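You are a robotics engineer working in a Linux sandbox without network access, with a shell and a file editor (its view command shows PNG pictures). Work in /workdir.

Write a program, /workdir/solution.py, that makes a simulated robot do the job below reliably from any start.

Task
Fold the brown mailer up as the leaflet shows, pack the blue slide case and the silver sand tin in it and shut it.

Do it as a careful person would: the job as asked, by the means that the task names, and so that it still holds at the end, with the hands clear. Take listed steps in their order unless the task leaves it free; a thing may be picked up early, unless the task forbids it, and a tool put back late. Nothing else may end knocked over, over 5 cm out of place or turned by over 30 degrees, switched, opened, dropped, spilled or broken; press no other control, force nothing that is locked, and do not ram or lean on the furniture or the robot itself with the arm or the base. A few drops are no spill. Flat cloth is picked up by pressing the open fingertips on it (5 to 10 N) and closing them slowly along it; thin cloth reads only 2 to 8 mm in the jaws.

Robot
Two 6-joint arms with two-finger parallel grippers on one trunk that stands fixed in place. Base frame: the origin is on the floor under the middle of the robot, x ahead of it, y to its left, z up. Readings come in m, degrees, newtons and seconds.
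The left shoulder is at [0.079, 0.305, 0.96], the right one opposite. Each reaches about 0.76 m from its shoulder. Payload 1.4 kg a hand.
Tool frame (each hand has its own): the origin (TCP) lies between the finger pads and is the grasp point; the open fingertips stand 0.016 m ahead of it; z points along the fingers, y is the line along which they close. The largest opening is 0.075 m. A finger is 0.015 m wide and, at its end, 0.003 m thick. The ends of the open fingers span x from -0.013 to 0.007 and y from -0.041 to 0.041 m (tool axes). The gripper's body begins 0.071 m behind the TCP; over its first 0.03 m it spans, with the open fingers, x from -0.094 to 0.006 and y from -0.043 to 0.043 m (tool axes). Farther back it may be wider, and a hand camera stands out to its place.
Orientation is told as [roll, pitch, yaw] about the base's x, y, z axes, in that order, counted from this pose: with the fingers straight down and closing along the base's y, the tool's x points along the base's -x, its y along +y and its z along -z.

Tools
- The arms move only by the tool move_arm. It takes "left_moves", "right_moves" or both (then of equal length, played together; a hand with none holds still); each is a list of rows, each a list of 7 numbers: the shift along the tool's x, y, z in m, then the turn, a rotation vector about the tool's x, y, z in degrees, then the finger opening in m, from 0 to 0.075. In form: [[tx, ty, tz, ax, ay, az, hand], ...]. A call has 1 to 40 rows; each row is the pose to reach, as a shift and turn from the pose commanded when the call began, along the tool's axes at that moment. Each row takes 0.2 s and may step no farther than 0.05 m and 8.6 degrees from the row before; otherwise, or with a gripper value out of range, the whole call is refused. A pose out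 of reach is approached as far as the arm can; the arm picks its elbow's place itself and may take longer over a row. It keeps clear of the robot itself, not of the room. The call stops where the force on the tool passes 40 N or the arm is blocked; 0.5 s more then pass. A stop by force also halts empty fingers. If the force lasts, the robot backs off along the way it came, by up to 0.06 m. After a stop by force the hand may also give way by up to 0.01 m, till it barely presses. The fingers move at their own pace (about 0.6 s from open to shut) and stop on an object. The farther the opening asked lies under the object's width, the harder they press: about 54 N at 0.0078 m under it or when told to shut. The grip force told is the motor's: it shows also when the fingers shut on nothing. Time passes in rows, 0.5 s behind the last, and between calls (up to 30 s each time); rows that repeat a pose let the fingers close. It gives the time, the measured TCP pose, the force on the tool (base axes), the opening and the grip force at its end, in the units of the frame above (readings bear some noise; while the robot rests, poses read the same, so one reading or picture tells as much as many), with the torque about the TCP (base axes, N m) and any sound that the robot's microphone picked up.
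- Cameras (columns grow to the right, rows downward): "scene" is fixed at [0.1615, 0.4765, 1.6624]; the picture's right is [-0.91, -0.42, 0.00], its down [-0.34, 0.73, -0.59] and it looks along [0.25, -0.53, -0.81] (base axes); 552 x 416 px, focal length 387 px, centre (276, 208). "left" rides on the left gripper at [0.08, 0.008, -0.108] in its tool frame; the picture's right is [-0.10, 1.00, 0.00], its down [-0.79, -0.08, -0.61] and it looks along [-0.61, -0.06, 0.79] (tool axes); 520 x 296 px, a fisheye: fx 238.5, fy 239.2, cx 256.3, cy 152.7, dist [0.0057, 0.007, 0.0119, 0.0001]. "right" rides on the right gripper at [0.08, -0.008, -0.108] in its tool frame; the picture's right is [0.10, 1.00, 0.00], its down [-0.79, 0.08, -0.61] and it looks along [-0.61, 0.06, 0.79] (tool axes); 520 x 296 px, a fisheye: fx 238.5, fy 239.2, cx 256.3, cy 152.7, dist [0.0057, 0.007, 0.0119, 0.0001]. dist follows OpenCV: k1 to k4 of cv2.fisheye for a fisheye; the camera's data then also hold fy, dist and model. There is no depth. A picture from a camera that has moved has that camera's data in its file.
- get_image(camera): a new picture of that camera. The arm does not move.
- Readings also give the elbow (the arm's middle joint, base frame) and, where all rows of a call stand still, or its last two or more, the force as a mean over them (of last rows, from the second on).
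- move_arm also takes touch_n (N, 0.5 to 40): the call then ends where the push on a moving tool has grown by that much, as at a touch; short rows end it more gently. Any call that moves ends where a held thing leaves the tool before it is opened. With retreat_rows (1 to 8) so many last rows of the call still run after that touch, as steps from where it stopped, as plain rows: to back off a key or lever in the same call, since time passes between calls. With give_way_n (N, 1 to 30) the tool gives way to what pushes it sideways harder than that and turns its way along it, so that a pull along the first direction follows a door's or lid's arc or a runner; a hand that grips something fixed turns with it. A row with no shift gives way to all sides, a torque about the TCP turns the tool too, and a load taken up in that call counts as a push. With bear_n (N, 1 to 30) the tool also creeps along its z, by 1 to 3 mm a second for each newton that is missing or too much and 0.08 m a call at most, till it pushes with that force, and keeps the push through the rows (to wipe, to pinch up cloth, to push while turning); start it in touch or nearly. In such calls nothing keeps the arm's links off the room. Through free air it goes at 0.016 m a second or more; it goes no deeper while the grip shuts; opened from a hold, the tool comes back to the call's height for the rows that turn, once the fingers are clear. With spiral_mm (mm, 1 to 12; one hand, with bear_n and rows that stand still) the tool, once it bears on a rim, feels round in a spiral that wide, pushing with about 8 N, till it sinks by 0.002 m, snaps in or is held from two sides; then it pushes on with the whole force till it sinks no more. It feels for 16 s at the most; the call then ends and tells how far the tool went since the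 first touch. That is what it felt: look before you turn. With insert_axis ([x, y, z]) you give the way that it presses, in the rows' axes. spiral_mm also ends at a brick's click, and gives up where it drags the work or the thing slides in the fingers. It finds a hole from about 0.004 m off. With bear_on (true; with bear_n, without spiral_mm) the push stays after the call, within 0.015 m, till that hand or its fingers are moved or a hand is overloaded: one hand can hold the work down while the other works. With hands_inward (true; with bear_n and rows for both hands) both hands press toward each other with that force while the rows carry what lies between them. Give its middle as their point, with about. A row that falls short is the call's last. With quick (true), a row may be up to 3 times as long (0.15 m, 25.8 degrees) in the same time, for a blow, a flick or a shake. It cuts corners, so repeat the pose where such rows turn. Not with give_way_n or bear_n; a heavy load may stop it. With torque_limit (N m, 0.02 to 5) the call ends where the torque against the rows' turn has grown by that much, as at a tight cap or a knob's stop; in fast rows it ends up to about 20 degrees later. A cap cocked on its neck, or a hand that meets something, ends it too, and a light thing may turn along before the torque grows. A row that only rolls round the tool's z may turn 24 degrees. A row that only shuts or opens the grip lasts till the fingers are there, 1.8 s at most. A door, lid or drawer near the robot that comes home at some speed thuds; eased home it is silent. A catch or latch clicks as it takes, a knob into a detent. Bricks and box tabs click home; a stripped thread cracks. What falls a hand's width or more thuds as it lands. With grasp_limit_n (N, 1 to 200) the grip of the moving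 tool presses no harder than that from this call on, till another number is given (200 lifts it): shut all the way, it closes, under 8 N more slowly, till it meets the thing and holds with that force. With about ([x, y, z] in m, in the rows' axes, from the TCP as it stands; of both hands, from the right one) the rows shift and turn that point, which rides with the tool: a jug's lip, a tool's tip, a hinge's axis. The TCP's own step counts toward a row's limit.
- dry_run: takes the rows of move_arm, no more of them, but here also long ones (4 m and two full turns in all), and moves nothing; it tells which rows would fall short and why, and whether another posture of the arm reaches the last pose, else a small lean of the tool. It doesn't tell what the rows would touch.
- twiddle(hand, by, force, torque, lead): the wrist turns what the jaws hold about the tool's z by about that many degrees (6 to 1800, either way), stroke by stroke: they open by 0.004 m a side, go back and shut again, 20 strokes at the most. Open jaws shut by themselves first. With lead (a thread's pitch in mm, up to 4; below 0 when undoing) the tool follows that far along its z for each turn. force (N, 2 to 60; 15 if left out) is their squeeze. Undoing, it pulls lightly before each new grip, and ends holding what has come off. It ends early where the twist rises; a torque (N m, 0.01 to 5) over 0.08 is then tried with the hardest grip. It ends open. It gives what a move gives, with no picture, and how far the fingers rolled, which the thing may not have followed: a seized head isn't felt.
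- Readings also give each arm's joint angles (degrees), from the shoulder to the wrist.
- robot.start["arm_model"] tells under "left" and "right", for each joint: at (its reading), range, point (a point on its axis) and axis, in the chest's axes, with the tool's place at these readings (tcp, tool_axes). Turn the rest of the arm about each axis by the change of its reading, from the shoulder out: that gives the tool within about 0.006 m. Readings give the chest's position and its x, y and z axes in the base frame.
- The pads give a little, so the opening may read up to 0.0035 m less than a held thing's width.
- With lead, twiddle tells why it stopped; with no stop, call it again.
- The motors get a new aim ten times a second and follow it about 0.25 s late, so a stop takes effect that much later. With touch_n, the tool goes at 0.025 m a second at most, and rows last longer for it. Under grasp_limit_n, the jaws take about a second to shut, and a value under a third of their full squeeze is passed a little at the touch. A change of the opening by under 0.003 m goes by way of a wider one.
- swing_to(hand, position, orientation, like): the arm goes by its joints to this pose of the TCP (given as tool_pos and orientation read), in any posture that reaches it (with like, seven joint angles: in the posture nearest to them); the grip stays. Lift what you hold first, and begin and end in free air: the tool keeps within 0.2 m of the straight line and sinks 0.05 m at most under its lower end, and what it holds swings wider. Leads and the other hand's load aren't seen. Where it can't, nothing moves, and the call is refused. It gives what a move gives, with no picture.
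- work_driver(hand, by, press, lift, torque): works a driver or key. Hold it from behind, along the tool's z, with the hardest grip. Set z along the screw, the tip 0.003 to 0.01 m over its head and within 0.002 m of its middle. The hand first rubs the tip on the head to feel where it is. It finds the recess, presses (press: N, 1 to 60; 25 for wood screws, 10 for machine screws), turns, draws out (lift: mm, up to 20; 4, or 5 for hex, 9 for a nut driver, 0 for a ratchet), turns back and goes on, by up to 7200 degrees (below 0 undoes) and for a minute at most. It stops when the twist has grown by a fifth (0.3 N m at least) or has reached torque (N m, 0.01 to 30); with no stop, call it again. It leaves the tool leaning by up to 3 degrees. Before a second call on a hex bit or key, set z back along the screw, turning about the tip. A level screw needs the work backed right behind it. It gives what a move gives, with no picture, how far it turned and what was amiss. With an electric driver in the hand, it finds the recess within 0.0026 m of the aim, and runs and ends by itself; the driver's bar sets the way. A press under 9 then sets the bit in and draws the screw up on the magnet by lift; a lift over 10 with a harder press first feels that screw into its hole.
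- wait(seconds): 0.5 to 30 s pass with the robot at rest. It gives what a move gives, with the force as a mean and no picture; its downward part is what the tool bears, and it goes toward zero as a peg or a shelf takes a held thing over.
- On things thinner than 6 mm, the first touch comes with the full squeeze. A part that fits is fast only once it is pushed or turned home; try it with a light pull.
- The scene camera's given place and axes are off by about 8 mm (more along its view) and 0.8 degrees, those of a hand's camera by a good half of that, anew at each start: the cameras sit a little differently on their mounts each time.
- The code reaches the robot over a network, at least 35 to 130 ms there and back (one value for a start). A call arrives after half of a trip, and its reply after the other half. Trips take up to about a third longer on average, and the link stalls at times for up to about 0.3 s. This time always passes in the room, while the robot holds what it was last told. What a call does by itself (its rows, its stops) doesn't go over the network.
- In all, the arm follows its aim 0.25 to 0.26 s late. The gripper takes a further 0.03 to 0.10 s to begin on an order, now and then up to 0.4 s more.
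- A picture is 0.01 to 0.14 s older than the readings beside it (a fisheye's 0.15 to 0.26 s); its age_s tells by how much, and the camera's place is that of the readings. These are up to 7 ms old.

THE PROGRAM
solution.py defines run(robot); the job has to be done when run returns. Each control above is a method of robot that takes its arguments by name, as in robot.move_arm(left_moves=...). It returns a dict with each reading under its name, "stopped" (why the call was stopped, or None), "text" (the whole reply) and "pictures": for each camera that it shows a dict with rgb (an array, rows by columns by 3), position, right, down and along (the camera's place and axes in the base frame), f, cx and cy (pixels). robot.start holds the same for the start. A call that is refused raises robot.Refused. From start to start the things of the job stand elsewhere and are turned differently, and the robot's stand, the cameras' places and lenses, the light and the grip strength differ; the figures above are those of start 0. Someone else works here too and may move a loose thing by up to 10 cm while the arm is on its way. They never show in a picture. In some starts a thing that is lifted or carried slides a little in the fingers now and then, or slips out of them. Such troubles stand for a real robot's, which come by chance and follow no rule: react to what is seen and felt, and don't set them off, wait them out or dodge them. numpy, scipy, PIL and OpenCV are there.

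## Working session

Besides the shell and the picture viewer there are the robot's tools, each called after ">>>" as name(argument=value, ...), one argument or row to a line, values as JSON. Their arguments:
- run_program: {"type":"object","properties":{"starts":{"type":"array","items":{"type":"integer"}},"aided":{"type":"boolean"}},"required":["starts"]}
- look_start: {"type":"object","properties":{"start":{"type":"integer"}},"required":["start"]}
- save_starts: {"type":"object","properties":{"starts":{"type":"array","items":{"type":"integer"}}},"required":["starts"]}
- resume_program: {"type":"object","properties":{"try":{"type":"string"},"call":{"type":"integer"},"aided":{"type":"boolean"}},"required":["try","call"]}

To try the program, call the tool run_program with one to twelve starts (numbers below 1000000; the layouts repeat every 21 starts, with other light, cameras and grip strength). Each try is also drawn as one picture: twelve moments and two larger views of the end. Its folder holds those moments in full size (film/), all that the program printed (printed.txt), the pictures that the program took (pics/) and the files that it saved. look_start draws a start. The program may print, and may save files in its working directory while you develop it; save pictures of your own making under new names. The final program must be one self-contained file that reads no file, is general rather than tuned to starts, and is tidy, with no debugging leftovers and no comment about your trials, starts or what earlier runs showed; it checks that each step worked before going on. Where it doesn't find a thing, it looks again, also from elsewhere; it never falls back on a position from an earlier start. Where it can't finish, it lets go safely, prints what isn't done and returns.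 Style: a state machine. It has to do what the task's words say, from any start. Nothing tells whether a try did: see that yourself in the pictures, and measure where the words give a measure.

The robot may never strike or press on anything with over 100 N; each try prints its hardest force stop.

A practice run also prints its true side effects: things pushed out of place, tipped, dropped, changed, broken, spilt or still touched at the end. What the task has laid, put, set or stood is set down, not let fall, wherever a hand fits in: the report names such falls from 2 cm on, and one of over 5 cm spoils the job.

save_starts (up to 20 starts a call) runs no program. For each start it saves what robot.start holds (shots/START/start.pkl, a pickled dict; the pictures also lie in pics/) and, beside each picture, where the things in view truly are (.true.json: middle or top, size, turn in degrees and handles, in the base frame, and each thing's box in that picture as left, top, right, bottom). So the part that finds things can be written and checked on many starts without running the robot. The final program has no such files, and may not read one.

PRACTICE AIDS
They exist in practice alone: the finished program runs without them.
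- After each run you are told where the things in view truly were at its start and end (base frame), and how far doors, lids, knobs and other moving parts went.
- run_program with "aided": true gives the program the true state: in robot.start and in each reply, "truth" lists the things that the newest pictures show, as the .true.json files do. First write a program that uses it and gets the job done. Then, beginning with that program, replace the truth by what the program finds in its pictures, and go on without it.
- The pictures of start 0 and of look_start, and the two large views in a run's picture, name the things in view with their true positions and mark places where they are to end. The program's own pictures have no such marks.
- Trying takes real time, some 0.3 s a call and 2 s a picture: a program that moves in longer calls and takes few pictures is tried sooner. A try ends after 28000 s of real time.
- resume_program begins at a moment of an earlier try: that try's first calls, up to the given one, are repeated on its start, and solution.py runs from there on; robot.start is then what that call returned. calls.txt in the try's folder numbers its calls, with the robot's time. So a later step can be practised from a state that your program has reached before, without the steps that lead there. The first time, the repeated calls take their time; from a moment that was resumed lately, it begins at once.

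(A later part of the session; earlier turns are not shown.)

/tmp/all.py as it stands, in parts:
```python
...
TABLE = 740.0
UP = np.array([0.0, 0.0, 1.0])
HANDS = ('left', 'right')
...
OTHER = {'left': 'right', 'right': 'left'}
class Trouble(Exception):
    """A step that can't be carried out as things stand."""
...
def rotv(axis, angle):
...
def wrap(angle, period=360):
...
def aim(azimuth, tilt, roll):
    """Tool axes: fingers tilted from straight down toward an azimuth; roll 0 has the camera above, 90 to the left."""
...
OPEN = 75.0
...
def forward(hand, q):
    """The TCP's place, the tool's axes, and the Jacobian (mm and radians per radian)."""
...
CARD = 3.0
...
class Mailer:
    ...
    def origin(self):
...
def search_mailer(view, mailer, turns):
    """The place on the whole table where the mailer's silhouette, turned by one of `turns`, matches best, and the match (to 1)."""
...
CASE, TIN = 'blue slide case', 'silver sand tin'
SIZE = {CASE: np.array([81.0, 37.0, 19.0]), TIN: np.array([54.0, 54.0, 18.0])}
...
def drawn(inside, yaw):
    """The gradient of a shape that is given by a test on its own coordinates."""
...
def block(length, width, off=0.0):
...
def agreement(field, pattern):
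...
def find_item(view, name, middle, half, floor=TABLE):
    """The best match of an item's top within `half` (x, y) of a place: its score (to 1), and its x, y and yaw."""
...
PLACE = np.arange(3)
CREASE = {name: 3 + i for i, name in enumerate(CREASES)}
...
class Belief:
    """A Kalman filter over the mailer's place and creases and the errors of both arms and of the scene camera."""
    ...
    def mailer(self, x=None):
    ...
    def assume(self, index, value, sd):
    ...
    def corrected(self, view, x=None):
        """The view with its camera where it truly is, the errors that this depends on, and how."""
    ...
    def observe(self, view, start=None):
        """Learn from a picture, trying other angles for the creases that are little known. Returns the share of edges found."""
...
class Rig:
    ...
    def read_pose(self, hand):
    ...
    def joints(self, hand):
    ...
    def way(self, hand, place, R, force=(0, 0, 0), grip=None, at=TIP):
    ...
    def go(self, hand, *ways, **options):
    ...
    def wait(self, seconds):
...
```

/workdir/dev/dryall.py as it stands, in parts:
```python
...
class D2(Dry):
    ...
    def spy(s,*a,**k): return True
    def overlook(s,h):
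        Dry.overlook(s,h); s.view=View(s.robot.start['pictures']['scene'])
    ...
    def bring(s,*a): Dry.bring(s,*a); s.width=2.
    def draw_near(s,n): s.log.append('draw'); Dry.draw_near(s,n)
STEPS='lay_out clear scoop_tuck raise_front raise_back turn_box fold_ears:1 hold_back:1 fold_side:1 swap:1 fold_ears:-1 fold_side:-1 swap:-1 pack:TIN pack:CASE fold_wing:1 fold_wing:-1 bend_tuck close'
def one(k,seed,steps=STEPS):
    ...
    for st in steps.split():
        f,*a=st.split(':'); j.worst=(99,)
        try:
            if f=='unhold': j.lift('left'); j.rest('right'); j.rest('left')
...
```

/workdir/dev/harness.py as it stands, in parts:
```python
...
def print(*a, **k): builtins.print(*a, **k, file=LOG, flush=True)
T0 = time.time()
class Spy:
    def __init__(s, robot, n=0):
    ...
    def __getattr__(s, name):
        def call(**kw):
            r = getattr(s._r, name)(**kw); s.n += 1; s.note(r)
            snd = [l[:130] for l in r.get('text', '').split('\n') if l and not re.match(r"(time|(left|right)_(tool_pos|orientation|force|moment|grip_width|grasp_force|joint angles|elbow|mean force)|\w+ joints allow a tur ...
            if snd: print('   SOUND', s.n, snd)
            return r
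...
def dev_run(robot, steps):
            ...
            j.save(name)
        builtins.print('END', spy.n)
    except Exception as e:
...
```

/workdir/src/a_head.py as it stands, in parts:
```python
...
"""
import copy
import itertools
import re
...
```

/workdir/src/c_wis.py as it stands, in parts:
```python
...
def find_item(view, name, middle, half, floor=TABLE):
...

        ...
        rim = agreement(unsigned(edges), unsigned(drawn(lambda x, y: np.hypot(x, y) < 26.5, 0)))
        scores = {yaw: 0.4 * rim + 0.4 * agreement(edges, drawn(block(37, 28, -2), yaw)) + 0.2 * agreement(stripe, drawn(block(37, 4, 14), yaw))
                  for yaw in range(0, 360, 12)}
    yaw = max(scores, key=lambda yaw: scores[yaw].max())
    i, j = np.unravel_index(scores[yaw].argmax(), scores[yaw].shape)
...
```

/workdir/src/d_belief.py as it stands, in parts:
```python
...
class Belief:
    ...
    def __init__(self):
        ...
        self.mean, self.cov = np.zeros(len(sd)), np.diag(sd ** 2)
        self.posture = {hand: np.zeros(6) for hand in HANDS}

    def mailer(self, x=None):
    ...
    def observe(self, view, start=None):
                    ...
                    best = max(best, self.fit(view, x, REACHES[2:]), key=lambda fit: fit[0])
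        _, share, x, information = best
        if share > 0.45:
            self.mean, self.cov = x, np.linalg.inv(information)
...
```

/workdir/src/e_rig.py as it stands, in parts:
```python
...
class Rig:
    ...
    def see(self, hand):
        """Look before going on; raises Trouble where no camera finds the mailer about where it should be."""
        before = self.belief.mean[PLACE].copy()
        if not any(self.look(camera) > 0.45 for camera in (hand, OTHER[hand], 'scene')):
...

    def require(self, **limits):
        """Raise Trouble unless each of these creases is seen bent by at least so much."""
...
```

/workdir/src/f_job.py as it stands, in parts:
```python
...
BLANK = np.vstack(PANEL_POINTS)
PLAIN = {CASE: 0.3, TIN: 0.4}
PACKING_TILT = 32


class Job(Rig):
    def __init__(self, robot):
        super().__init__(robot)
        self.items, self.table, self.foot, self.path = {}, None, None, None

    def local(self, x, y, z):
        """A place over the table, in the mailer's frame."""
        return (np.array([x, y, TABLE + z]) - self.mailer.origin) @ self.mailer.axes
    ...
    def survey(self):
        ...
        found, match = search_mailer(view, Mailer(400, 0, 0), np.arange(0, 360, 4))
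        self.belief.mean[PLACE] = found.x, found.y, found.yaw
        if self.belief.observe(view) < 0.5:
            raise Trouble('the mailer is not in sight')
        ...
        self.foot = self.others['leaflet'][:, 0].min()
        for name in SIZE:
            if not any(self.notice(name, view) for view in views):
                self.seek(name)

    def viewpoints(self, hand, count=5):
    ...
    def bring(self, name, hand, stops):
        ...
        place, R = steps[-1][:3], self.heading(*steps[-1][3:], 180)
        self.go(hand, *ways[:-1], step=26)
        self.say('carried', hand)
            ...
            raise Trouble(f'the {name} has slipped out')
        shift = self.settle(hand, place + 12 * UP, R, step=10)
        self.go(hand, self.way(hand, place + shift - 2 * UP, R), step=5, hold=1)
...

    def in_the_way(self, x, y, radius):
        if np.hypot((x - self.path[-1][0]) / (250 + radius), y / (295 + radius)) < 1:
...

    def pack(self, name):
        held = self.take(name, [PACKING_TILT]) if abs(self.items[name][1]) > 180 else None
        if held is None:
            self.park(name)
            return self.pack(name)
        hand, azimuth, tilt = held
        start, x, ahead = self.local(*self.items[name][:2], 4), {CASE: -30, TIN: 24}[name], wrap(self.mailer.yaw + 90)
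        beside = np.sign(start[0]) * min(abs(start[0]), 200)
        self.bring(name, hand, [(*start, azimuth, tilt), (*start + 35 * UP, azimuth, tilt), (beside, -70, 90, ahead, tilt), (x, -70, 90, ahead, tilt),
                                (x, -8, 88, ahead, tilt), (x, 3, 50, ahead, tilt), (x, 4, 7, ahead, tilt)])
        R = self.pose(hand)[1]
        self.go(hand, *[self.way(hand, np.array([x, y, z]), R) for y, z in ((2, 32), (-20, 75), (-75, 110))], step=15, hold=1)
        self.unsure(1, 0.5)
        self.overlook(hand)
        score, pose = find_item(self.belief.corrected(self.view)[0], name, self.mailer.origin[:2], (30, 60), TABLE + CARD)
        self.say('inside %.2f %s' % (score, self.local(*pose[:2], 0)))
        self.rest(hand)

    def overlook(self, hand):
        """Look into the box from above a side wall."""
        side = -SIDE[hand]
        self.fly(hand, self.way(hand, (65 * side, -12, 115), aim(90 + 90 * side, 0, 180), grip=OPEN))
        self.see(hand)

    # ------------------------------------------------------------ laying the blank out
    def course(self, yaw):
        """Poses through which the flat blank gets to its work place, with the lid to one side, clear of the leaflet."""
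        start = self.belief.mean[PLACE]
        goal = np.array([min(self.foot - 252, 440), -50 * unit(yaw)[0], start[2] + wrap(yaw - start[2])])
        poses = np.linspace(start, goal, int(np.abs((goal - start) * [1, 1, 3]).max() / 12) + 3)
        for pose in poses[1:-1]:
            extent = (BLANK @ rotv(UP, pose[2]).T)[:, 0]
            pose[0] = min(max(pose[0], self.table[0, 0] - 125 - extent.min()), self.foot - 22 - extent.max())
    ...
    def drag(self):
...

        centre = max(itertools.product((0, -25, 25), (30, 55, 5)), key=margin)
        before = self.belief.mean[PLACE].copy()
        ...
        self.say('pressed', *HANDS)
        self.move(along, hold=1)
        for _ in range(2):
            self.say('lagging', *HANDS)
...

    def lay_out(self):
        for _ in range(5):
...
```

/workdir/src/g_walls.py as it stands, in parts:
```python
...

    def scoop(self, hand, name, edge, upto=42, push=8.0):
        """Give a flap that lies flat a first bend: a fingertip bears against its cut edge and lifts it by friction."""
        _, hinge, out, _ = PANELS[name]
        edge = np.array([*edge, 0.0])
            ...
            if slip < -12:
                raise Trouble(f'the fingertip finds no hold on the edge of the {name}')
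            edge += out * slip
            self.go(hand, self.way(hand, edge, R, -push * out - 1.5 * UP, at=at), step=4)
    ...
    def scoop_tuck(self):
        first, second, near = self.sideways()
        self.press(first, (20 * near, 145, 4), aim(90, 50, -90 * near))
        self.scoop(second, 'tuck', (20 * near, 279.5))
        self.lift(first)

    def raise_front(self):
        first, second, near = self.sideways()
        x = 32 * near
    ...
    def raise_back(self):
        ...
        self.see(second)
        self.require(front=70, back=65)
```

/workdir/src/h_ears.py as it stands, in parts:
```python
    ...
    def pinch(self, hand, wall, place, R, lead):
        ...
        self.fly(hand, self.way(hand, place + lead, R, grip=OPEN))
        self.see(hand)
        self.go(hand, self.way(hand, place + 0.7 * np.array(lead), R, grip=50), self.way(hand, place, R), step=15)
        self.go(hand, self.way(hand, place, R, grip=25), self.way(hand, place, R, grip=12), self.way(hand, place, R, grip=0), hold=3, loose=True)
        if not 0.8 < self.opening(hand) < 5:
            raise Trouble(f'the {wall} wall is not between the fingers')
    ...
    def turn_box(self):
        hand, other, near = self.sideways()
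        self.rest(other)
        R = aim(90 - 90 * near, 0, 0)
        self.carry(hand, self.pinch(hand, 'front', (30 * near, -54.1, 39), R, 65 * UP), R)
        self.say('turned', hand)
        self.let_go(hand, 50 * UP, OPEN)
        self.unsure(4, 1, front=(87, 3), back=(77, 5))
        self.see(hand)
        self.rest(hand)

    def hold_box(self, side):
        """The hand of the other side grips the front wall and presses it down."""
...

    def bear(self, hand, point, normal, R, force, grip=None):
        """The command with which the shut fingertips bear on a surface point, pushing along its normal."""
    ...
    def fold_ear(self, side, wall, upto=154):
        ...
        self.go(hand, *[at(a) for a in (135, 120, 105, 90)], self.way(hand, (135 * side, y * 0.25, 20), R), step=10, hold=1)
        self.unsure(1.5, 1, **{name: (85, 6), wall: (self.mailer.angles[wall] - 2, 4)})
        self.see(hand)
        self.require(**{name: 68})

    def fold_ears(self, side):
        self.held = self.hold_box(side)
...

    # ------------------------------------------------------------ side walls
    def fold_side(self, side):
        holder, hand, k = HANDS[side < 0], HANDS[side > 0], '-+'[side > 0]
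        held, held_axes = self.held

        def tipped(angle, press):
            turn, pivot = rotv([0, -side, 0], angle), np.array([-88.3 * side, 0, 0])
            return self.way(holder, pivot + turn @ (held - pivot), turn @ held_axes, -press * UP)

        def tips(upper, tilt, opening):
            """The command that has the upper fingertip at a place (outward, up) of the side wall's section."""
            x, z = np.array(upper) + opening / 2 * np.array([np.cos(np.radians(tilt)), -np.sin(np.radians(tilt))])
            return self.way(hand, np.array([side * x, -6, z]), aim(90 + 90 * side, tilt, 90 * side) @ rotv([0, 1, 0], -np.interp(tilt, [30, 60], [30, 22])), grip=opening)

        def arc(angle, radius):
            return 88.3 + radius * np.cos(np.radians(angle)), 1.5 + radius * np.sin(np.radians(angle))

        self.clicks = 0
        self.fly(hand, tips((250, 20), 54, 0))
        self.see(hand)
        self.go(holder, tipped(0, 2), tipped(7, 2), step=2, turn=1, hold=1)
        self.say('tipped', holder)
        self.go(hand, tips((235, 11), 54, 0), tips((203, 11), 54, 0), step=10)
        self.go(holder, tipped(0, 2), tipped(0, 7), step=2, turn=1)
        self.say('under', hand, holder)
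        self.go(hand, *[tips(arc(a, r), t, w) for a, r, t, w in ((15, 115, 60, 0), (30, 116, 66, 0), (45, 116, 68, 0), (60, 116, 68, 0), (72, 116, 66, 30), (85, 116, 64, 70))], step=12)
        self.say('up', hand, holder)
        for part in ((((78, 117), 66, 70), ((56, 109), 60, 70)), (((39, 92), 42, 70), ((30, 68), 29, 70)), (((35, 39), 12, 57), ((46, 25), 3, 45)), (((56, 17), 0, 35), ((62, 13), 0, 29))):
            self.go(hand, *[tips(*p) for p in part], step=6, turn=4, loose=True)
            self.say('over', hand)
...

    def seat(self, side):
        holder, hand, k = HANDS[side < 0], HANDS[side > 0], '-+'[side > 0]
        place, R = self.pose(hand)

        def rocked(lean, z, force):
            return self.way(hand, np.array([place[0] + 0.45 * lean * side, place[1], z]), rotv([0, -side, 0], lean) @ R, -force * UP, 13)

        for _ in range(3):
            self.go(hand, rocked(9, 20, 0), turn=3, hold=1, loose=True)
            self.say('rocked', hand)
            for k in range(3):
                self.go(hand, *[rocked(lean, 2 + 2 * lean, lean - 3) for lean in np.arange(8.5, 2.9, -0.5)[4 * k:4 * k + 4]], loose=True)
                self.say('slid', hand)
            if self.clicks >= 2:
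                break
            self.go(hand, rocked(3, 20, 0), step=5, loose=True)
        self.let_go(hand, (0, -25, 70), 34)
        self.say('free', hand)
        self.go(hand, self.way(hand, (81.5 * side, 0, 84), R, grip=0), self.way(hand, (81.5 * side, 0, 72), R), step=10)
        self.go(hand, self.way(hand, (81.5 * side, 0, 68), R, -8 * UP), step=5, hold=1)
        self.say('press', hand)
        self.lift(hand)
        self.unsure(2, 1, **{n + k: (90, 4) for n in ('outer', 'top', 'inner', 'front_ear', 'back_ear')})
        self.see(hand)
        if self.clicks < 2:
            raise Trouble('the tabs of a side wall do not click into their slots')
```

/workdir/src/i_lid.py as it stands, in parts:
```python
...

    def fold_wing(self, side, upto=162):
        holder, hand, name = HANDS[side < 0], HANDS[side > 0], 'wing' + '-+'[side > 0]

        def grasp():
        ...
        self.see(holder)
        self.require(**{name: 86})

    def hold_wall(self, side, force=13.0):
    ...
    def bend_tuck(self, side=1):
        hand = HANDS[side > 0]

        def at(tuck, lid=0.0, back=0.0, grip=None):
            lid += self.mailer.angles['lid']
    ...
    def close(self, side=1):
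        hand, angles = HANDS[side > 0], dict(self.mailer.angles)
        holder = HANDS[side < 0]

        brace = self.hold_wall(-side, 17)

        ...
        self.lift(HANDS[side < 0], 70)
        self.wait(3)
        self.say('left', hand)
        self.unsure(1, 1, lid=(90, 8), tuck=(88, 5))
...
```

```bash
cd /workdir; cp -r src dev/src_057; python3 - <<'E'
def sub(f,a,b,n=1):
    f='src/'+f+'.py'; s=open(f).read(); assert s.count(a)>=1,(f,a); open(f,'w').write(s.replace(a,b) if n==0 else s.replace(a,b,n))
def cut(f,a,b,new):
    f='src/'+f+'.py'; s=open(f).read(); i=s.index(a); j=s.index(b,i) if b else len(s); open(f,'w').write(s[:i]+new+s[j:])
cut('c_wis',"        scores = {yaw: 0.4 * rim","    yaw = max(scores","""        scores = {}
        for yaw in range(0, 360, 12):
            label, band = agreement(edges, drawn(block(37, 28, -2), yaw)), drawn(block(37, 4, 14), yaw)
            scores[yaw] = 0.38 * rim + 0.22 * agreement(stripe, band) + 0.15 * label + 0.25 * np.maximum(label, agreement(-edges, band))
""")
sub('f_job',"PLAIN = {CASE: 0.3, TIN: 0.4}","PLAIN = {CASE: 0.3, TIN: 0.38}")
sub('a_head',"import copy\n","import collections\nimport copy\n")
sub('d_belief',"        self.posture = {hand: np.zeros(6) for hand in HANDS}\n","        self.posture, self.score = {hand: np.zeros(6) for hand in HANDS}, 0.0\n")
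sub('d_belief',"        _, share, x, information = best\n","        score, share, x, information = best\n        self.score += max(score, 0)\n")
sub('e_rig',"    def require(self",'''    def recognise(self, views, guesses):
        """Adopt, of several guesses at some creases' angles, the one that fits the views best."""
        trials = []
        for guess in guesses:
            trials.append(copy.deepcopy(self.belief))
            for name, angle in guess.items():
                trials[-1].assume(CREASE[name], angle, 8)
            for view in views:
                trials[-1].observe(view)
        self.belief = max(trials, key=lambda trial: trial.score)
        self.mailer = self.belief.mailer()

    def require(self''')
sub('f_job',"        self.items, self.table, self.foot, self.path = {}, None, None, None\n","""        self.items, self.table, self.foot, self.path = {}, None, None, None
        self.locked, self.packed, self.shut = set(), {}, False
        self.guesses, self.tries = [], collections.Counter()
""")
sub('f_job',"""        self.belief.mean[PLACE] = found.x, found.y, found.yaw
""","""        self.belief = Belief()
        self.belief.mean[PLACE] = found.x, found.y, found.yaw
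""")
sub('f_job',"""        for name in SIZE:
            if not any(self.notice(name, view) for view in views):
                self.seek(name)
""","""        for name in SIZE:
            if not any(self.notice(name, view) for view in views):
                self.seek(name)
""")
# carrying
cut('f_job',"        self.go(hand, *ways[:-1], step=26)","        shift = self.settle(hand, place + 12","""        self.guesses = []
        try:
            self.go(hand, *ways[:-1], step=26)
            if self.opening(hand) < SIZE[name][1] - 8:
                raise Trouble(f'the {name} has slipped out')
        except Trouble:
            self.put_back(name, hand, ways)
            raise
        self.say('carried', hand)
""")
sub('f_job',"    def in_the_way(",'''    def put_back(self, name, hand, ways):
        """After a mishap on the way: carry the item back if it is still held, else note where it has left the fingers."""
        here = self.read_pose(hand)[0]
        if self.opening(hand) > SIZE[name][1] - 8 and self.reading[hand + '_grasp_force'] > 3:
            nearest = np.argmin([np.linalg.norm(way[0] - here) for way in ways])
            self.go(hand, *ways[nearest::-1], (ways[0][0] - 16 * UP, *ways[0][1:]), step=12, hold=1, loose=True)
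        self.lay(name, np.r_[(self.mailer.origin + self.mailer.axes @ self.pose(hand)[0])[:2], self.items[name][2]])

    def in_the_way(''')
cut('f_job',"    def pack(self","    def overlook(",'''    def pack(self, name):
        """Take an item from the table and set it down in the box, beside the other one."""
        if np.hypot(*self.local(*self.items[name][:2], 0)[:2]) < 110 and self.find_inside(name):
            return
        held = self.take(name, [PACKING_TILT]) if abs(self.items[name][1]) > 180 else None
        if held is None:
            return self.park(name)
        hand, azimuth, tilt = held
        x = next((np.clip(other - 54 * np.sign(other), -40, 40) for other in self.packed.values()), 24)
        start, ahead = self.local(*self.items[name][:2], 4), wrap(self.mailer.yaw + 90)
        beside = np.sign(start[0]) * min(abs(start[0]), 200)
        self.bring(name, hand, [(*start, azimuth, tilt), (*start + 35 * UP, azimuth, tilt), (beside, -70, 90, ahead, tilt), (x, -70, 90, ahead, tilt),
                                (x, -8, 88, ahead, tilt), (x, 3, 50, ahead, tilt), (x, 4, 7, ahead, tilt)])
        R = self.pose(hand)[1]
        self.go(hand, *[self.way(hand, np.array([x, y, z]), R) for y, z in ((2, 32), (-20, 75), (-75, 110))], step=15, hold=1)
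        self.unsure(1, 0.5)
        if not self.find_inside(name, hand):
            raise Trouble(f'the {name} is not seen in the box')

    def find_inside(self, name, first='right'):
        for hand in (first, OTHER[first]):
            self.overlook(hand)
            score, pose = find_item(self.belief.corrected(self.view)[0], name, self.mailer.origin[:2], (36, 60), TABLE + CARD)
            self.say('inside %.2f %s' % (score, self.local(*pose[:2], 0)))
            self.rest(hand)
            if score > PLAIN[name] - 0.05:
                self.packed[name] = self.local(*pose[:2], 0)[0]
                self.others.pop(name, None)
                return True
        return False

''')
cut('f_job',"        centre = max(itertools.product((0, -25, 25)","        before = self.belief","""        centres = sorted(itertools.product((0, -25, 25), (30, 55, 5)), key=margin, reverse=True)
        centre = centres[(self.tries['lay_out', ] - 1) // 2]
""")
sub('f_job',"""        self.move(along, hold=1)
""","""        for first in range(0, len(self.path), 3):
            self.move({hand: along[hand][first:first + 3] for hand in HANDS})
            self.say('drag %s %s' % (self.reading['left_force'], self.reading['right_force']), *HANDS)
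            self.belief.mean[PLACE] = self.path[first]
""")
cut('f_job',"    def lay_out(self",None,'''    def laid_out(self):
        self.path = min((self.course(0), self.course(180)), key=lambda path: abs(path[-1, 2] - path[0, 2]))
        return (np.abs(self.path[-1] - self.path[0]) < [14, 25, 4.5]).all()

    def lay_out(self):
        """Clear the items away from the work and slide the blank to its place."""
        self.clear()
        if not self.laid_out():
            self.drag()
        if self.laid_out():
            for hand in HANDS:
                self.rest(hand)


''')
sub('f_job',"            self.belief.mean[PLACE] = self.path[first]\n","")
# walls
sub('g_walls',"""        self.press(first, (20 * near, 145, 4), aim(90, 50, -90 * near))
        self.scoop(second, 'tuck', (20 * near, 279.5))
""","""        self.guesses = [{'tuck': 0}, {'tuck': 16}]
        self.press(first, (20 * near, 145, 4), aim(90, 50, -90 * near))
        self.scoop(second, 'tuck', (20 * near, 279.5))
""")
cut('g_walls',"    def scoop(self","        _, hinge, out",'''    def scoop(self, hand, name, edge):
        """Give a flap that lies flat a first bend, bearing harder on its edge each time that it does not come up."""
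        for push in (8.0, 9.5, 7.0, 11.0):
            if self.mailer.angles[name] < 9:
                self.flick(hand, name, edge, push)
        self.require(**{name: 9})

    def flick(self, hand, name, edge, push, upto=42):
        """A fingertip bears against a flap's cut edge and lifts it by friction."""
''')
sub('g_walls',"""        self.see(hand)
        self.require(**{name: 9})

    def against""","""        self.see(hand)

    def against""")
sub('g_walls',"""                raise Trouble(f'the fingertip finds no hold on the edge of the {name}')
""","""                return self.lift(hand)
""")
sub('g_walls',"""    def raise_front(self):
""",'''    def raise_walls(self):
        """Bend the front and the back wall well past upright, so that they spring back to about upright."""
        self.guesses = [{'front': front, 'back': back} for front, back in ((0, 0), (16, 0), (55, 0), (85, 0), (85, 25), (85, 55), (85, 80))]
        self.raise_front()
        self.raise_back()
        self.guesses = []

    def raise_front(self):
''')
sub('g_walls',"        self.require(front=70, back=65)\n","")
# ears and sides
sub('h_ears',"        self.require(**{name: 68})\n","")
sub('h_ears',"self.unsure(1.5, 1, **{name: (85, 6), wall","self.unsure(1.5, 1, **{name: (82, 8), wall")
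sub('h_ears',"""        hand, other, near = self.sideways()
        self.rest(other)
        R = aim(90 - 90 * near, 0, 0)
        self.carry(hand, self.pinch(hand, 'front', (30 * near, -54.1, 39), R, 65 * UP), R)
""","""        \"\"\"Grip the front wall from above and turn the mailer so that this wall faces the robot.\"\"\"
        hand, other, near = self.sideways()
        self.rest(other)
        R = aim(90 - 90 * near, 0, 0)
        self.carry(hand, self.pinch(hand, 'front', (30 * near, -54.1, 39), R, 65 * UP), R)
""")
sub('h_ears',"""        self.unsure(4, 1, front=(87, 3), back=(77, 5))
""","""        self.unsure(4, 1, front=(87, 3), back=(self.mailer.angles['back'] - 2, 5))
""")
cut('h_ears',"    def hold_box(","    def bear(",'''    def hold_front(self, side):
        """The hand of the other side grips the front wall, draws the mailer to its place and presses it down."""
        hand, R = HANDS[side < 0], aim(90 - 90 * side, 32, 180)
        place = self.pinch(hand, 'front', (-38 * side, -54.1, 39), R, 65 * UP)
        self.carry(hand, place, R)
        self.go(hand, self.way(hand, place, R, -6 * UP), step=5)
        self.say('hold', hand)

    def hold_back(self, side):
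        """The same hand changes over to the back wall, which it reaches along the ear that is not folded yet."""
        hand, R = HANDS[side < 0], aim(90 - 90 * side, 54, 0)
        self.let_go(hand, 60 * UP)
        self.unsure(2, 1, front=(87, 3))
        place = self.pinch(hand, 'back', (-72 * side, 54.1, 41), R, (-85 * side, 0, 10))
        self.go(hand, self.way(hand, place, R, -6 * UP), step=5)
        self.say('hold', hand)

''')
cut('h_ears',"    def fold_ears(","        def tipped(",'''    # ------------------------------------------------------------ side walls
    def build_side(self, side):
        """Fold both ears of a side in, and roll the side wall over them till its tabs click."""
        holder, k = HANDS[side < 0], '-+'[side > 0]
        chain = [name + k for name in ('outer', 'top', 'inner')]
        self.guesses = [dict(zip(chain, angles)) for angles in ((0, 0, 0), (35, 5, 5), (50, 45, 10), (51, 50, 62), (89, 75, 104))]
        if self.mailer.angles[chain[0]] > 78:
            self.pinch_side(side)
            self.seat(side)
        else:
            self.hold_front(side)
            for wall, upto in itertools.product(('back', 'front'), (154, 160, 164)):
                if self.mailer.angles[chain[0]] < 20 and self.mailer.angles[wall + '_ear' + k] < 74:
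                    self.fold_ear(side, wall, upto)
            self.require(**{'back_ear' + k: 68, 'front_ear' + k: 68})
            if not self.locked:
                self.hold_back(side)
            self.fold_side(side)
            self.seat(side)
            self.let_go(holder, self.holds[holder][2], 50)
        self.guesses = []
        for hand in HANDS:
            self.rest(hand)

    def fold_side(self, side):
        holder, hand, k = HANDS[side < 0], HANDS[side > 0], '-+'[side > 0]
        held, held_axes, _ = self.holds[holder]

''')
cut('h_ears',"        self.clicks = 0\n","    def seat(","""        self.clicks, raised = 0, self.mailer.angles['outer' + k]
        if self.mailer.angles['top' + k] > 25:
            self.fly(hand, tips((125, 125), 55, 70))
            self.see(hand)
            self.go(hand, tips((112, 108), 55, 70), tips((75, 108), 55, 70), step=8)
        else:
            self.fly(hand, tips((250, 20), 54, 0))
            self.see(hand)
            self.go(holder, tipped(0, 2), tipped(7 * (raised < 8), 2), step=2, turn=1, hold=1)
            self.say('tipped', holder)
            self.go(hand, tips((235, 11), 54, 0), tips((203, 11), 54, 0), step=10)
            self.go(holder, tipped(0, 2), tipped(0, 7), step=2, turn=1)
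            self.say('under', hand, holder)
            rise = ((15, 115, 60, 0), (30, 116, 66, 0), (45, 116, 68, 0), (60, 116, 68, 0), (72, 116, 66, 30), (85, 116, 64, 70))
            self.go(hand, *[tips(arc(angle, radius), tilt, opening) for angle, radius, tilt, opening in rise], step=12)
            self.say('up', hand, holder)
            self.go(hand, tips((78, 117), 66, 70), step=6, turn=4)
        over = (((56, 109), 60, 70), ((39, 92), 42, 70), ((30, 68), 29, 70), ((35, 39), 12, 57), ((46, 25), 3, 45), ((56, 17), 0, 35), ((62, 13), 0, 29))
        self.go(hand, *[tips(*stop) for stop in over], step=6, turn=4, loose=True)
        self.say('over', hand)
        self.go(hand, tips((76, 13), 0, 15), tips((85, 13), 0, 0), hold=4, loose=True)
        self.say('pinch', hand, holder)

    def pinch_side(self, side):
        \"\"\"Grip a side wall again that stands but has not locked.\"\"\"
        hand, R = HANDS[side > 0], aim(90 + 90 * side, 0, 90 * side) @ rotv([0, 1, 0], -30)
        self.fly(hand, self.way(hand, (80 * side, -25, 90), R, grip=OPEN))
        self.see(hand)
        self.go(hand, *[self.way(hand, (x * side, -6, z), R, grip=opening) for x, z, opening in ((80, 60, 45), (76, 15, 45), (85, 15, 0))], step=6, hold=4, loose=True)

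""")
cut('h_ears',"    def seat(",None,'''    def seat(self, side):
        """Rock the fingers round the gripped side wall, so that they hold it only lightly and its tabs sink; then press it home."""
        hand, k = HANDS[side > 0], '-+'[side > 0]
        place, R = self.pose(hand)
        if not 6.5 < self.opening(hand) < 12:
            raise Trouble('a side wall is not between the fingers')

        def rocked(lean, z, force=0):
            return self.way(hand, np.array([place[0] + 0.45 * lean * side, place[1], z]), rotv([0, -side, 0], lean) @ R, -force * UP, 13)

        for _ in range(3):
            self.go(hand, rocked(9, 22), rocked(9, 22), *[rocked(lean, 4 + 2 * lean, lean - 3) for lean in np.arange(8.5, 3.4, -0.5)], turn=3, loose=True)
            self.say('slid', hand)
            if self.clicks >= 2:
                break
            self.go(hand, rocked(4, 22), step=5, loose=True)
        self.let_go(hand, (0, -25, 75), 34)
        self.say('free', hand)
        self.unsure(2, 1, **{name + k: (90, 4) for name in ('outer', 'top', 'inner', 'front_ear', 'back_ear')})
        if self.clicks < 2:
            self.recognise([self.picture(hand)], self.guesses[-2:])
            self.require(**{'outer' + k: 78})
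        self.go(hand, self.way(hand, (81.5 * side, 0, 84), R, grip=0), self.way(hand, (81.5 * side, 0, 72), R), step=10)
        for force in (8, 13):
            self.go(hand, self.way(hand, (81.5 * side, 0, 68), R, -force * UP), step=5, hold=1)
            self.say('press', hand)
            if self.clicks >= 2:
                break
        self.lift(hand)
        if self.clicks < 2:
            raise Trouble('the tabs of a side wall do not click into their slots')
        self.locked.add(side)
        self.guesses = []
        self.unsure(1, 0.5, **{name + k: (90, 2) for name in ('outer', 'top', 'inner')})
        self.see(hand)

''')
# lid
sub('i_lid',"        self.require(**{name: 86})\n","        self.guesses = []\n")
sub('i_lid',"""    def fold_wing(self, side, upto=162):
        holder, hand, name = HANDS[side < 0], HANDS[side > 0], 'wing' + '-+'[side > 0]
""",'''    def fold_wing(self, side):
        """One hand pinches the lid while the other sweeps a wing nearly flat onto it, so that it springs back to square."""
        holder, hand, name = HANDS[side < 0], HANDS[side > 0], 'wing' + '-+'[side > 0]
        upto, self.guesses = 158 + 4 * self.tries['fold_wing', side], [{name: angle} for angle in (0, 30, 60, 90)]
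''')
sub('i_lid',"""        hand = HANDS[side > 0]

        def at(tuck""","""        hand, self.guesses = HANDS[side > 0], [{'tuck': 15}, {'tuck': 45}]

        def at(tuck""")
sub('i_lid',"""        holder = HANDS[side < 0]

        brace""","""        holder, level = HANDS[side < 0], 180 - angles['back']
        self.guesses = [{'lid': lid, 'tuck': tuck} for lid, tuck in ((5, 48), (30, 52), (55, 58), (level - 25, 65), (level - 12, 85), (level, 88))]
        brace""")
cut('i_lid',"        self.wait(3)\n",None,"""        self.unsure(1.5, 1, lid=(level, 6), tuck=(88, 4))
        self.inspect()
        self.shut = self.lean() > 84 and self.mailer.angles['tuck'] > 75

""")
open('src/j_plan.py','w').write('''    # ------------------------------------------------------------ the state machine
    def next_state(self):
        """The first step that is not done, by what has been seen and heard."""
        angles = self.mailer.angles
        if len(self.items) < len(SIZE):
            return 'survey',
        if not self.locked and (angles['front'] < 70 or angles['back'] < 62):
            if angles['front'] < 25 and not (self.laid_out() and all(map(self.at_hand, SIZE))):
                return 'lay_out',
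            return ('scoop_tuck',) if angles['tuck'] < 7 else ('raise_walls',)
        if abs(wrap(self.mailer.yaw + 90)) > 30:
            return 'turn_box',
        for side in (1, -1):
            if side not in self.locked:
                return 'build_side', side
        for name in (TIN, CASE):
            if name not in self.packed:
                return 'pack', name
        if self.shut:
            return 'done',
        for side in (1, -1):
            if angles['wing' + '-+'[side > 0]] < 87 and self.lean() < 20:
                return 'fold_wing', side
        return ('bend_tuck',) if angles['tuck'] < 32 else ('close',)

    def withdraw(self):
        """Let go of whatever is held and take both hands away."""
        for hand in sorted(HANDS, key=lambda hand: self.reading[hand + '_grasp_force'] > 3 and self.opening(hand) > 1):
            for action in (self.back_off, self.rest):
                try:
                    action(hand)
                except (Trouble, self.robot.Refused):
                    self.command[hand] = (*self.read_pose(hand), self.command[hand][2])

    def back_off(self, hand):
        p, R = self.read_pose(hand)
        opening = min(self.opening(hand) + 14, OPEN) if self.opening(hand) > 1 else 0
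        if self.clearance(hand, self.joints(hand), opening, self.obstacles(hand)) < 30:
            self.go(hand, (p, R, opening), hold=3, loose=True, grasp_limit_n=200)
            self.go(hand, (p - 10 * R[:, 2] + 3 * UP, R, None), (p - 70 * R[:, 2] + 10 * UP, R, None), step=15, loose=True)

    def inspect(self):
        """Find the mailer afresh with both hands' cameras, and tell which of the guesses at its creases holds."""
        views = []
        for hand in HANDS:
            self.rest(hand)
        for hand in HANDS:
            self.fly(hand, (*forward(hand, self.viewpoints(hand, 1)[0])[:2], OPEN))
            views.append(self.picture(hand))
            self.rest(hand)
        known = copy.deepcopy(self.belief)
        if max(known.observe(view) for view in views) < 0.45:
            found, _ = search_mailer(known.corrected(views[0])[0], self.mailer, np.arange(0, 360, 4))
            self.belief.assume(PLACE, [found.x, found.y, found.yaw], [8, 8, 4])
        self.recognise(views, self.guesses or [{}])
        self.guesses = []

    def recover(self):
        self.withdraw()
        if self.table is not None:
            self.unsure(8, 4)
            self.inspect()

    def work(self):
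        state = self.next_state()
        while state != ('done',) and self.tries[state] < TRIES.get(state[0], 3):
            self.tries[state] += 1
            try:
                getattr(self, state[0])(*state[1:])
                state = self.next_state()
            except (Trouble, self.robot.Refused) as trouble:
                self.say('TROUBLE %s' % trouble)
                print(f'{state[0]}: {trouble}')
                state = ('recover', state) if state[0] != 'recover' else state
        self.withdraw()
        print('The mailer is folded up, packed and shut.' if self.shut else f'Not done: {UNDONE[state[0]]}')
'''.replace("""                getattr(self, state[0])(*state[1:])
                state = self.next_state()
""","""                getattr(self, state[0])(*state[1:])
                state = self.next_state()
                self.save('%d' % self.robot.n + '_'.join(map(str, state)).replace(' ', ''))
""").replace("('recover', state) if state[0] != 'recover' else state","'recover',").replace("""f'Not done: {UNDONE[state[0]]}')
""","""f'Not done: {", ".join(self.undone())}.')

    def undone(self):
        folding = [] if len(self.locked) == 2 else ['the mailer is not folded up']
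        return folding + [f'the {name} is not packed' for name in SIZE if name not in self.packed] + ['the lid is not shut']
"""))
sub('f_job',"PACKING_TILT = 32\n","PACKING_TILT = 32\nTRIES = {'lay_out': 8, 'build_side': 5, 'pack': 6, 'recover': 12}\n")
E
cat >> dev/dryall.py <<'E'
E
sed -i "s/^STEPS=.*/STEPS='lay_out lay_out scoop_tuck raise_walls turn_box build_side:1 build_side:-1 pack:TIN pack:CASE fold_wing:1 fold_wing:-1 bend_tuck close'/" dev/dryall.py
python3 - <<'E'
s=open('/workdir/dev/dryall.py').read()
s=s.replace("    def draw_near(s,n)","""    def seat(s,side): s.width=8.; Dry.seat(s,side); s.width=2.
    def recognise(s,*a): pass
    def inspect(s):
        for h in HANDS: s.rest(h); s.fly(h,(*forward(h,s.viewpoints(h,1)[0])[:2],OPEN)); s.rest(h)
    def find_inside(s,n,first='right'): s.overlook(first); s.rest(first); s.packed[n]=24; s.others.pop(n,None); return True
    def draw_near(s,n)""").replace("    out=[]\n","    out=[]; j.laid_out()\n").replace("j.worst=(99,)\n        try:","j.worst=(99,); j.tries[(f,*map(eval,a))]+=1\n        try:")
open('/workdir/dev/dryall.py','w').write(s)
E
python3 dev/dryall.py '[0,1,2,5]' '[1]'; ./mk work
```

```text
0 100 [ 440.   50. -180.] b(l,14,20) s(r,-27,32) b(l,0,32) |
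1 101 [368.  50. 180.] s(r,78,20) s(r,-16,32) b(l,76,32) |
2 102 [ 404.   50. -180.] b(l,-87,0) s(r,-12,32) b(l,0,32) |
5 105 [440. -50.   0.] b(l,-35,20) s(r,-14,32) b(l,0,32) |
```

```bash
cd /workdir; python3 - <<'E'
h=open('dev/harness.py').read()
h=h.replace("            r = getattr(s._r, name)(**kw); s.n += 1; s.note(r)\n","            r = getattr(s._r, name)(**kw); s.n += 1; s.note(r)\n            if r.get('time', 0) > LIMIT: raise TimeoutError('dev limit')\n").replace("T0 = time.time()\n","T0 = time.time(); LIMIT = 1050\n")
h=h.replace("builtins.print('END', spy.n)","builtins.print('END', spy.n, j.shut, {k: v for k, v in j.tries.items() if v > 1})")
open('dev/harness.py','w').write(h)
E
./mk work
```

```text
(no output)
```

>>> run_program(
  starts=[0,1,2,4,5,7,9,10,11,12,13,14],
  aided=true,
)

```text
start 0: the program ran to its end; ended at 550 s after 283 calls; force stops 1, the hardest at 40 N; side effects: none; picture: runs/058_start0/film.png
truly, at the start (base frame, m): brown mailer middle [0.432, -0.198, 0.741], turned -131.0 degrees; blue slide case middle [0.522, 0.141, 0.749], turned 14.0 degrees; brown mailer inside top [0.435, -0.2, 0.743], turned -131.0 degrees; silver sand tin middle [0.467, -0.516, 0.749], turned -34.0 degrees; brown mailer right inner wall middle [0.307, -0.34, 0.741], turned to 0.0 degrees (shut 90.0, open 0.0); brown mailer right wall top middle [0.33, -0.314, 0.741], turned to 0.0 degrees (shut 90.0, open 0.0); brown mailer right outer wall middle [0.353, -0.288, 0.741], turned to -0.0 degrees (shut 90.0, open 0.0); brown mailer right back ear middle [0.423, -0.335, 0.741], turned to 0.0 degrees (shut 90.0, open 0.0); brown mailer right front ear middle [0.297, -0.224, 0.741], turned to -0.0 degrees (shut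 90.0, open 0.0)
truly, at the end (base frame, m): brown mailer middle [0.429, 0.055, 0.741], turned -176.0 degrees; brown mailer inside top [0.429, 0.051, 0.743], turned -176.0 degrees; silver sand tin middle [0.467, -0.516, 0.749], turned -34.0 degrees; brown mailer tuck flap middle [0.447, -0.192, 0.749], turned to 15.9 degrees (shut 90.0, open 0.0); brown mailer right front ear middle [0.315, 0.131, 0.742], turned to 0.6 degrees (shut 90.0, open 0.0); brown mailer right lid wing middle [0.342, -0.121, 0.742], turned to 0.7 degrees (shut 90.0, open 0.0); brown mailer front wall middle [0.423, 0.14, 0.742], turned to 0.0 degrees (shut 90.0, open 0.0); brown mailer lid middle [0.442, -0.114, 0.742], turned to -0.0 degrees (shut 90.0, open 0.0); brown mailer left front ear middle [0.531, 0.147, 0.742], turned to 0.2 degrees (shut 90.0, open 0.0); brown mailer right outer wall middle [0.309, 0.047, 0.742], turned to 0.0 degrees (shut 90.0, open 0.0); brown mailer right wall top middle [0.275, 0.044, 0.742], turned to -0.0 degrees (shut 90.0, open 0.0); brown mailer right back ear middle [0.327, -0.036, 0.742], turned to 0.9 degrees (shut 90.0, open 0.0); brown mailer right inner wall middle [0.241, 0.042, 0.742], turned to -0.0 degrees (shut 90.0, open 0.0); brown mailer left lid wing middle [0.542, -0.106, 0.742], turned to 0.8 degrees (shut 90.0, open 0.0)
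truly, parts that move: brown mailer right inner wall turns from 90 (shut) to 0 (open) degrees: 0 at the start, 0 to 0 on the way, -0 at the end; brown mailer right wall top turns from 90 (shut) to 0 (open) degrees: 0 at the start, 0 to 0 on the way, -0 at the end; brown mailer right outer wall turns from 90 (shut) to 0 (open) degrees: -0 at the start, -0 to 0.4 on the way, 0 at the end; brown mailer right back ear turns from 90 (shut) to 0 (open) degrees: 0 at the start, 0 to 1.1 on the way, 0.9 at the end; brown mailer right front ear turns from 90 (shut) to 0 (open) degrees: -0 at the start, -0 to 0.7 on the way, 0.6 at the end; brown mailer right lid wing turns from 90 (shut) to 0 (open) degrees: 0 at the start, 0 to 0.8 on the way, 0.7 at the end; brown mailer back wall turns from 90 (shut) to 0 (open) degrees: -0 at the start, -0.2 to 0.1 on the way, 0 at the end; brown mailer lid turns from 90 (shut) to 0 (open) degrees: -0 at the start, -0 to 0.2 on the way, -0 at the end
END 283 False {('lay_out',): 6, ('recover',): 5, ('raise_walls',): 3}

start 1: the program ran to its end; ended at 785 s after 375 calls; force stops 0; side effects: none; picture: runs/058_start1/film.png
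truly, at the start (base frame, m): brown mailer middle [0.365, 0.031, 0.741], turned 136.0 degrees; blue slide case middle [0.492, 0.424, 0.749], turned 76.0 degrees; brown mailer inside top [0.362, 0.028, 0.743], turned 136.0 degrees; silver sand tin middle [0.287, -0.224, 0.749], turned -34.0 degrees; brown mailer lid middle [0.247, -0.09, 0.741], turned to -0.0 degrees (shut 90.0, open 0.0); brown mailer back wall middle [0.305, -0.03, 0.741], turned to -0.0 degrees (shut 90.0, open 0.0); brown mailer right lid wing middle [0.175, -0.021, 0.741], turned to 0.0 degrees (shut 90.0, open 0.0); brown mailer right back ear middle [0.228, 0.047, 0.741], turned to 0.0 degrees (shut 90.0, open 0.0); brown mailer left lid wing middle [0.318, -0.16, 0.741], turned to 0.0 degrees (shut 90.0, open 0.0); brown mailer tuck flap middle [0.191, -0.148, 0.741], turned to -0.0 degrees (shut 90.0, open 0.0); brown mailer left back ear middle [0.384, -0.105, 0.741], turned to 0.0 degrees (shut 90.0, open 0.0); brown mailer right outer wall middle [0.279, 0.115, 0.741], turned to -0.0 degrees (shut 90.0, open 0.0); brown mailer right wall top middle [0.254, 0.139, 0.741], turned to 0.0 degrees (shut 90.0, open 0.0); brown mailer right front ear middle [0.346, 0.167, 0.741], turned to -0.0 degrees (shut 90.0, open 0.0); brown mailer right inner wall middle [0.23, 0.163, 0.741], turned to 0.0 degrees (shut 90.0, open 0.0); brown mailer left outer wall middle [0.451, -0.053, 0.741], turned to -0.0 degrees (shut 90.0, open 0.0)
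truly, at the end (base frame, m): brown mailer middle [0.425, -0.03, 0.741], turned -72.0 degrees; blue slide case middle [0.416, -0.006, 0.752], turned 20.0 degrees; brown mailer inside top [0.429, -0.029, 0.743], turned -72.0 degrees; silver sand tin middle [0.437, -0.064, 0.752], turned -94.0 degrees; brown mailer right wall top middle [0.452, -0.111, 0.805], turned to 88.6 degrees (shut 90.0, open 0.0); brown mailer right outer wall middle [0.453, -0.114, 0.773], turned to 89.5 degrees (shut 90.0, open 0.0); brown mailer right lid wing middle [0.477, -0.096, 0.852], turned to 84.4 degrees (shut 90.0, open 0.0); brown mailer right inner wall middle [0.451, -0.107, 0.774], turned to 90.7 degrees (shut 90.0, open 0.0); brown mailer left lid wing middle [0.429, 0.051, 0.852], turned to 93.5 degrees (shut 90.0, open 0.0); brown mailer left wall top middle [0.399, 0.051, 0.805], turned to 86.4 degrees (shut 90.0, open 0.0); brown mailer front wall middle [0.374, -0.047, 0.773], turned to 89.9 degrees (shut 90.0, open 0.0); brown mailer left outer wall middle [0.398, 0.054, 0.773], turned to 89.5 degrees (shut 90.0, open 0.0); brown mailer left back ear middle [0.43, 0.062, 0.774], turned to 89.4 degrees (shut 90.0, open 0.0); brown mailer left inner wall middle [0.4, 0.047, 0.774], turned to 93.0 degrees (shut 90.0, open 0.0); brown mailer tuck flap middle [0.439, -0.025, 0.915], turned to 63.7 degrees (shut 90.0, open 0.0); brown mailer lid middle [0.474, -0.014, 0.856], turned to 16.6 degrees (shut 90.0, open 0.0)
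truly, parts that move: brown mailer lid turns from 90 (shut) to 0 (open) degrees: -0 at the start, -9.6 to 44.5 on the way, 16.6 at the end; brown mailer back wall turns from 90 (shut) to 0 (open) degrees: -0 at the start, -0.5 to 137 on the way, 84 at the end; brown mailer right lid wing turns from 90 (shut) to 0 (open) degrees: 0 at the start, 0 to 172 on the way, 84.4 at the end; brown mailer right back ear turns from 90 (shut) to 0 (open) degrees: 0 at the start, -3.4 to 155.2 on the way, 89.4 at the end; brown mailer left lid wing turns from 90 (shut) to 0 (open) degrees: 0 at the start, -6.5 to 171.4 on the way, 93.5 at the end; brown mailer tuck flap turns from 90 (shut) to 0 (open) degrees: -0 at the start, -0 to 119.6 on the way, 63.7 at the end; brown mailer left back ear turns from 90 (shut) to 0 (open) degrees: 0 at the start, -3.4 to 144 on the way, 89.4 at the end; brown mailer right outer wall turns from 90 (shut) to 0 (open) degrees: -0 at the start, -0 to 90.4 on the way, 89.5 at the end
FAIL work 375 ValueError('max() iterable argument is empty')

start 2: the program ran to its end; ended at 493 s after 209 calls; force stops 8, the hardest at 43 N; side effects: none; picture: runs/058_start2/film.png
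truly, at the start (base frame, m): brown mailer middle [0.392, -0.035, 0.741], turned -120.0 degrees; blue slide case middle [0.324, 0.267, 0.749], turned 93.0 degrees; brown mailer inside top [0.396, -0.037, 0.743], turned -120.0 degrees; silver sand tin middle [0.563, -0.414, 0.749], turned -33.0 degrees; brown mailer front wall middle [0.319, 0.008, 0.741], turned to 0.0 degrees (shut 90.0, open 0.0); brown mailer left front ear middle [0.374, 0.102, 0.741], turned to -0.0 degrees (shut 90.0, open 0.0); brown mailer right front ear middle [0.265, -0.087, 0.741], turned to -0.0 degrees (shut 90.0, open 0.0); brown mailer left outer wall middle [0.453, 0.069, 0.741], turned to -0.0 degrees (shut 90.0, open 0.0); brown mailer left wall top middle [0.47, 0.099, 0.741], turned to 0.0 degrees (shut 90.0, open 0.0); brown mailer left inner wall middle [0.487, 0.129, 0.741], turned to 0.0 degrees (shut 90.0, open 0.0); brown mailer right outer wall middle [0.332, -0.138, 0.741], turned to -0.0 degrees (shut 90.0, open 0.0); brown mailer right wall top middle [0.315, -0.169, 0.741], turned to 0.0 degrees (shut 90.0, open 0.0); brown mailer back wall middle [0.466, -0.078, 0.741], turned to -0.0 degrees (shut 90.0, open 0.0); brown mailer left back ear middle [0.52, 0.017, 0.741], turned to 0.0 degrees (shut 90.0, open 0.0); brown mailer right inner wall middle [0.298, -0.198, 0.741], turned to 0.0 degrees (shut 90.0, open 0.0); brown mailer right back ear middle [0.411, -0.171, 0.741], turned to 0.0 degrees (shut 90.0, open 0.0)
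truly, at the end (base frame, m): brown mailer middle [0.408, -0.027, 0.742], turned -132.0 degrees; blue slide case middle [0.394, 0.399, 0.749], turned -180.0 degrees; brown mailer inside top [0.411, -0.03, 0.743], turned -132.0 degrees; silver sand tin middle [0.563, -0.414, 0.749], turned -33.0 degrees; brown mailer right inner wall middle [0.281, -0.168, 0.742], turned to -0.0 degrees (shut 90.0, open 0.0); brown mailer right lid wing middle [0.466, -0.216, 0.742], turned to 0.4 degrees (shut 90.0, open 0.0); brown mailer right back ear middle [0.397, -0.165, 0.742], turned to 0.6 degrees (shut 90.0, open 0.0); brown mailer right wall top middle [0.304, -0.142, 0.742], turned to -0.0 degrees (shut 90.0, open 0.0); brown mailer right outer wall middle [0.327, -0.116, 0.742], turned to 0.1 degrees (shut 90.0, open 0.0); brown mailer left front ear middle [0.418, 0.11, 0.742], turned to 0.5 degrees (shut 90.0, open 0.0); brown mailer lid middle [0.533, -0.141, 0.742], turned to 0.0 degrees (shut 90.0, open 0.0); brown mailer tuck flap middle [0.593, -0.195, 0.742], turned to 0.1 degrees (shut 90.0, open 0.0); brown mailer right front ear middle [0.272, -0.052, 0.742], turned to 0.5 degrees (shut 90.0, open 0.0); brown mailer back wall middle [0.471, -0.085, 0.741], turned to 0.0 degrees (shut 90.0, open 0.0); brown mailer left inner wall middle [0.535, 0.113, 0.742], turned to -0.0 degrees (shut 90.0, open 0.0); brown mailer front wall middle [0.345, 0.03, 0.742], turned to 0.0 degrees (shut 90.0, open 0.0)
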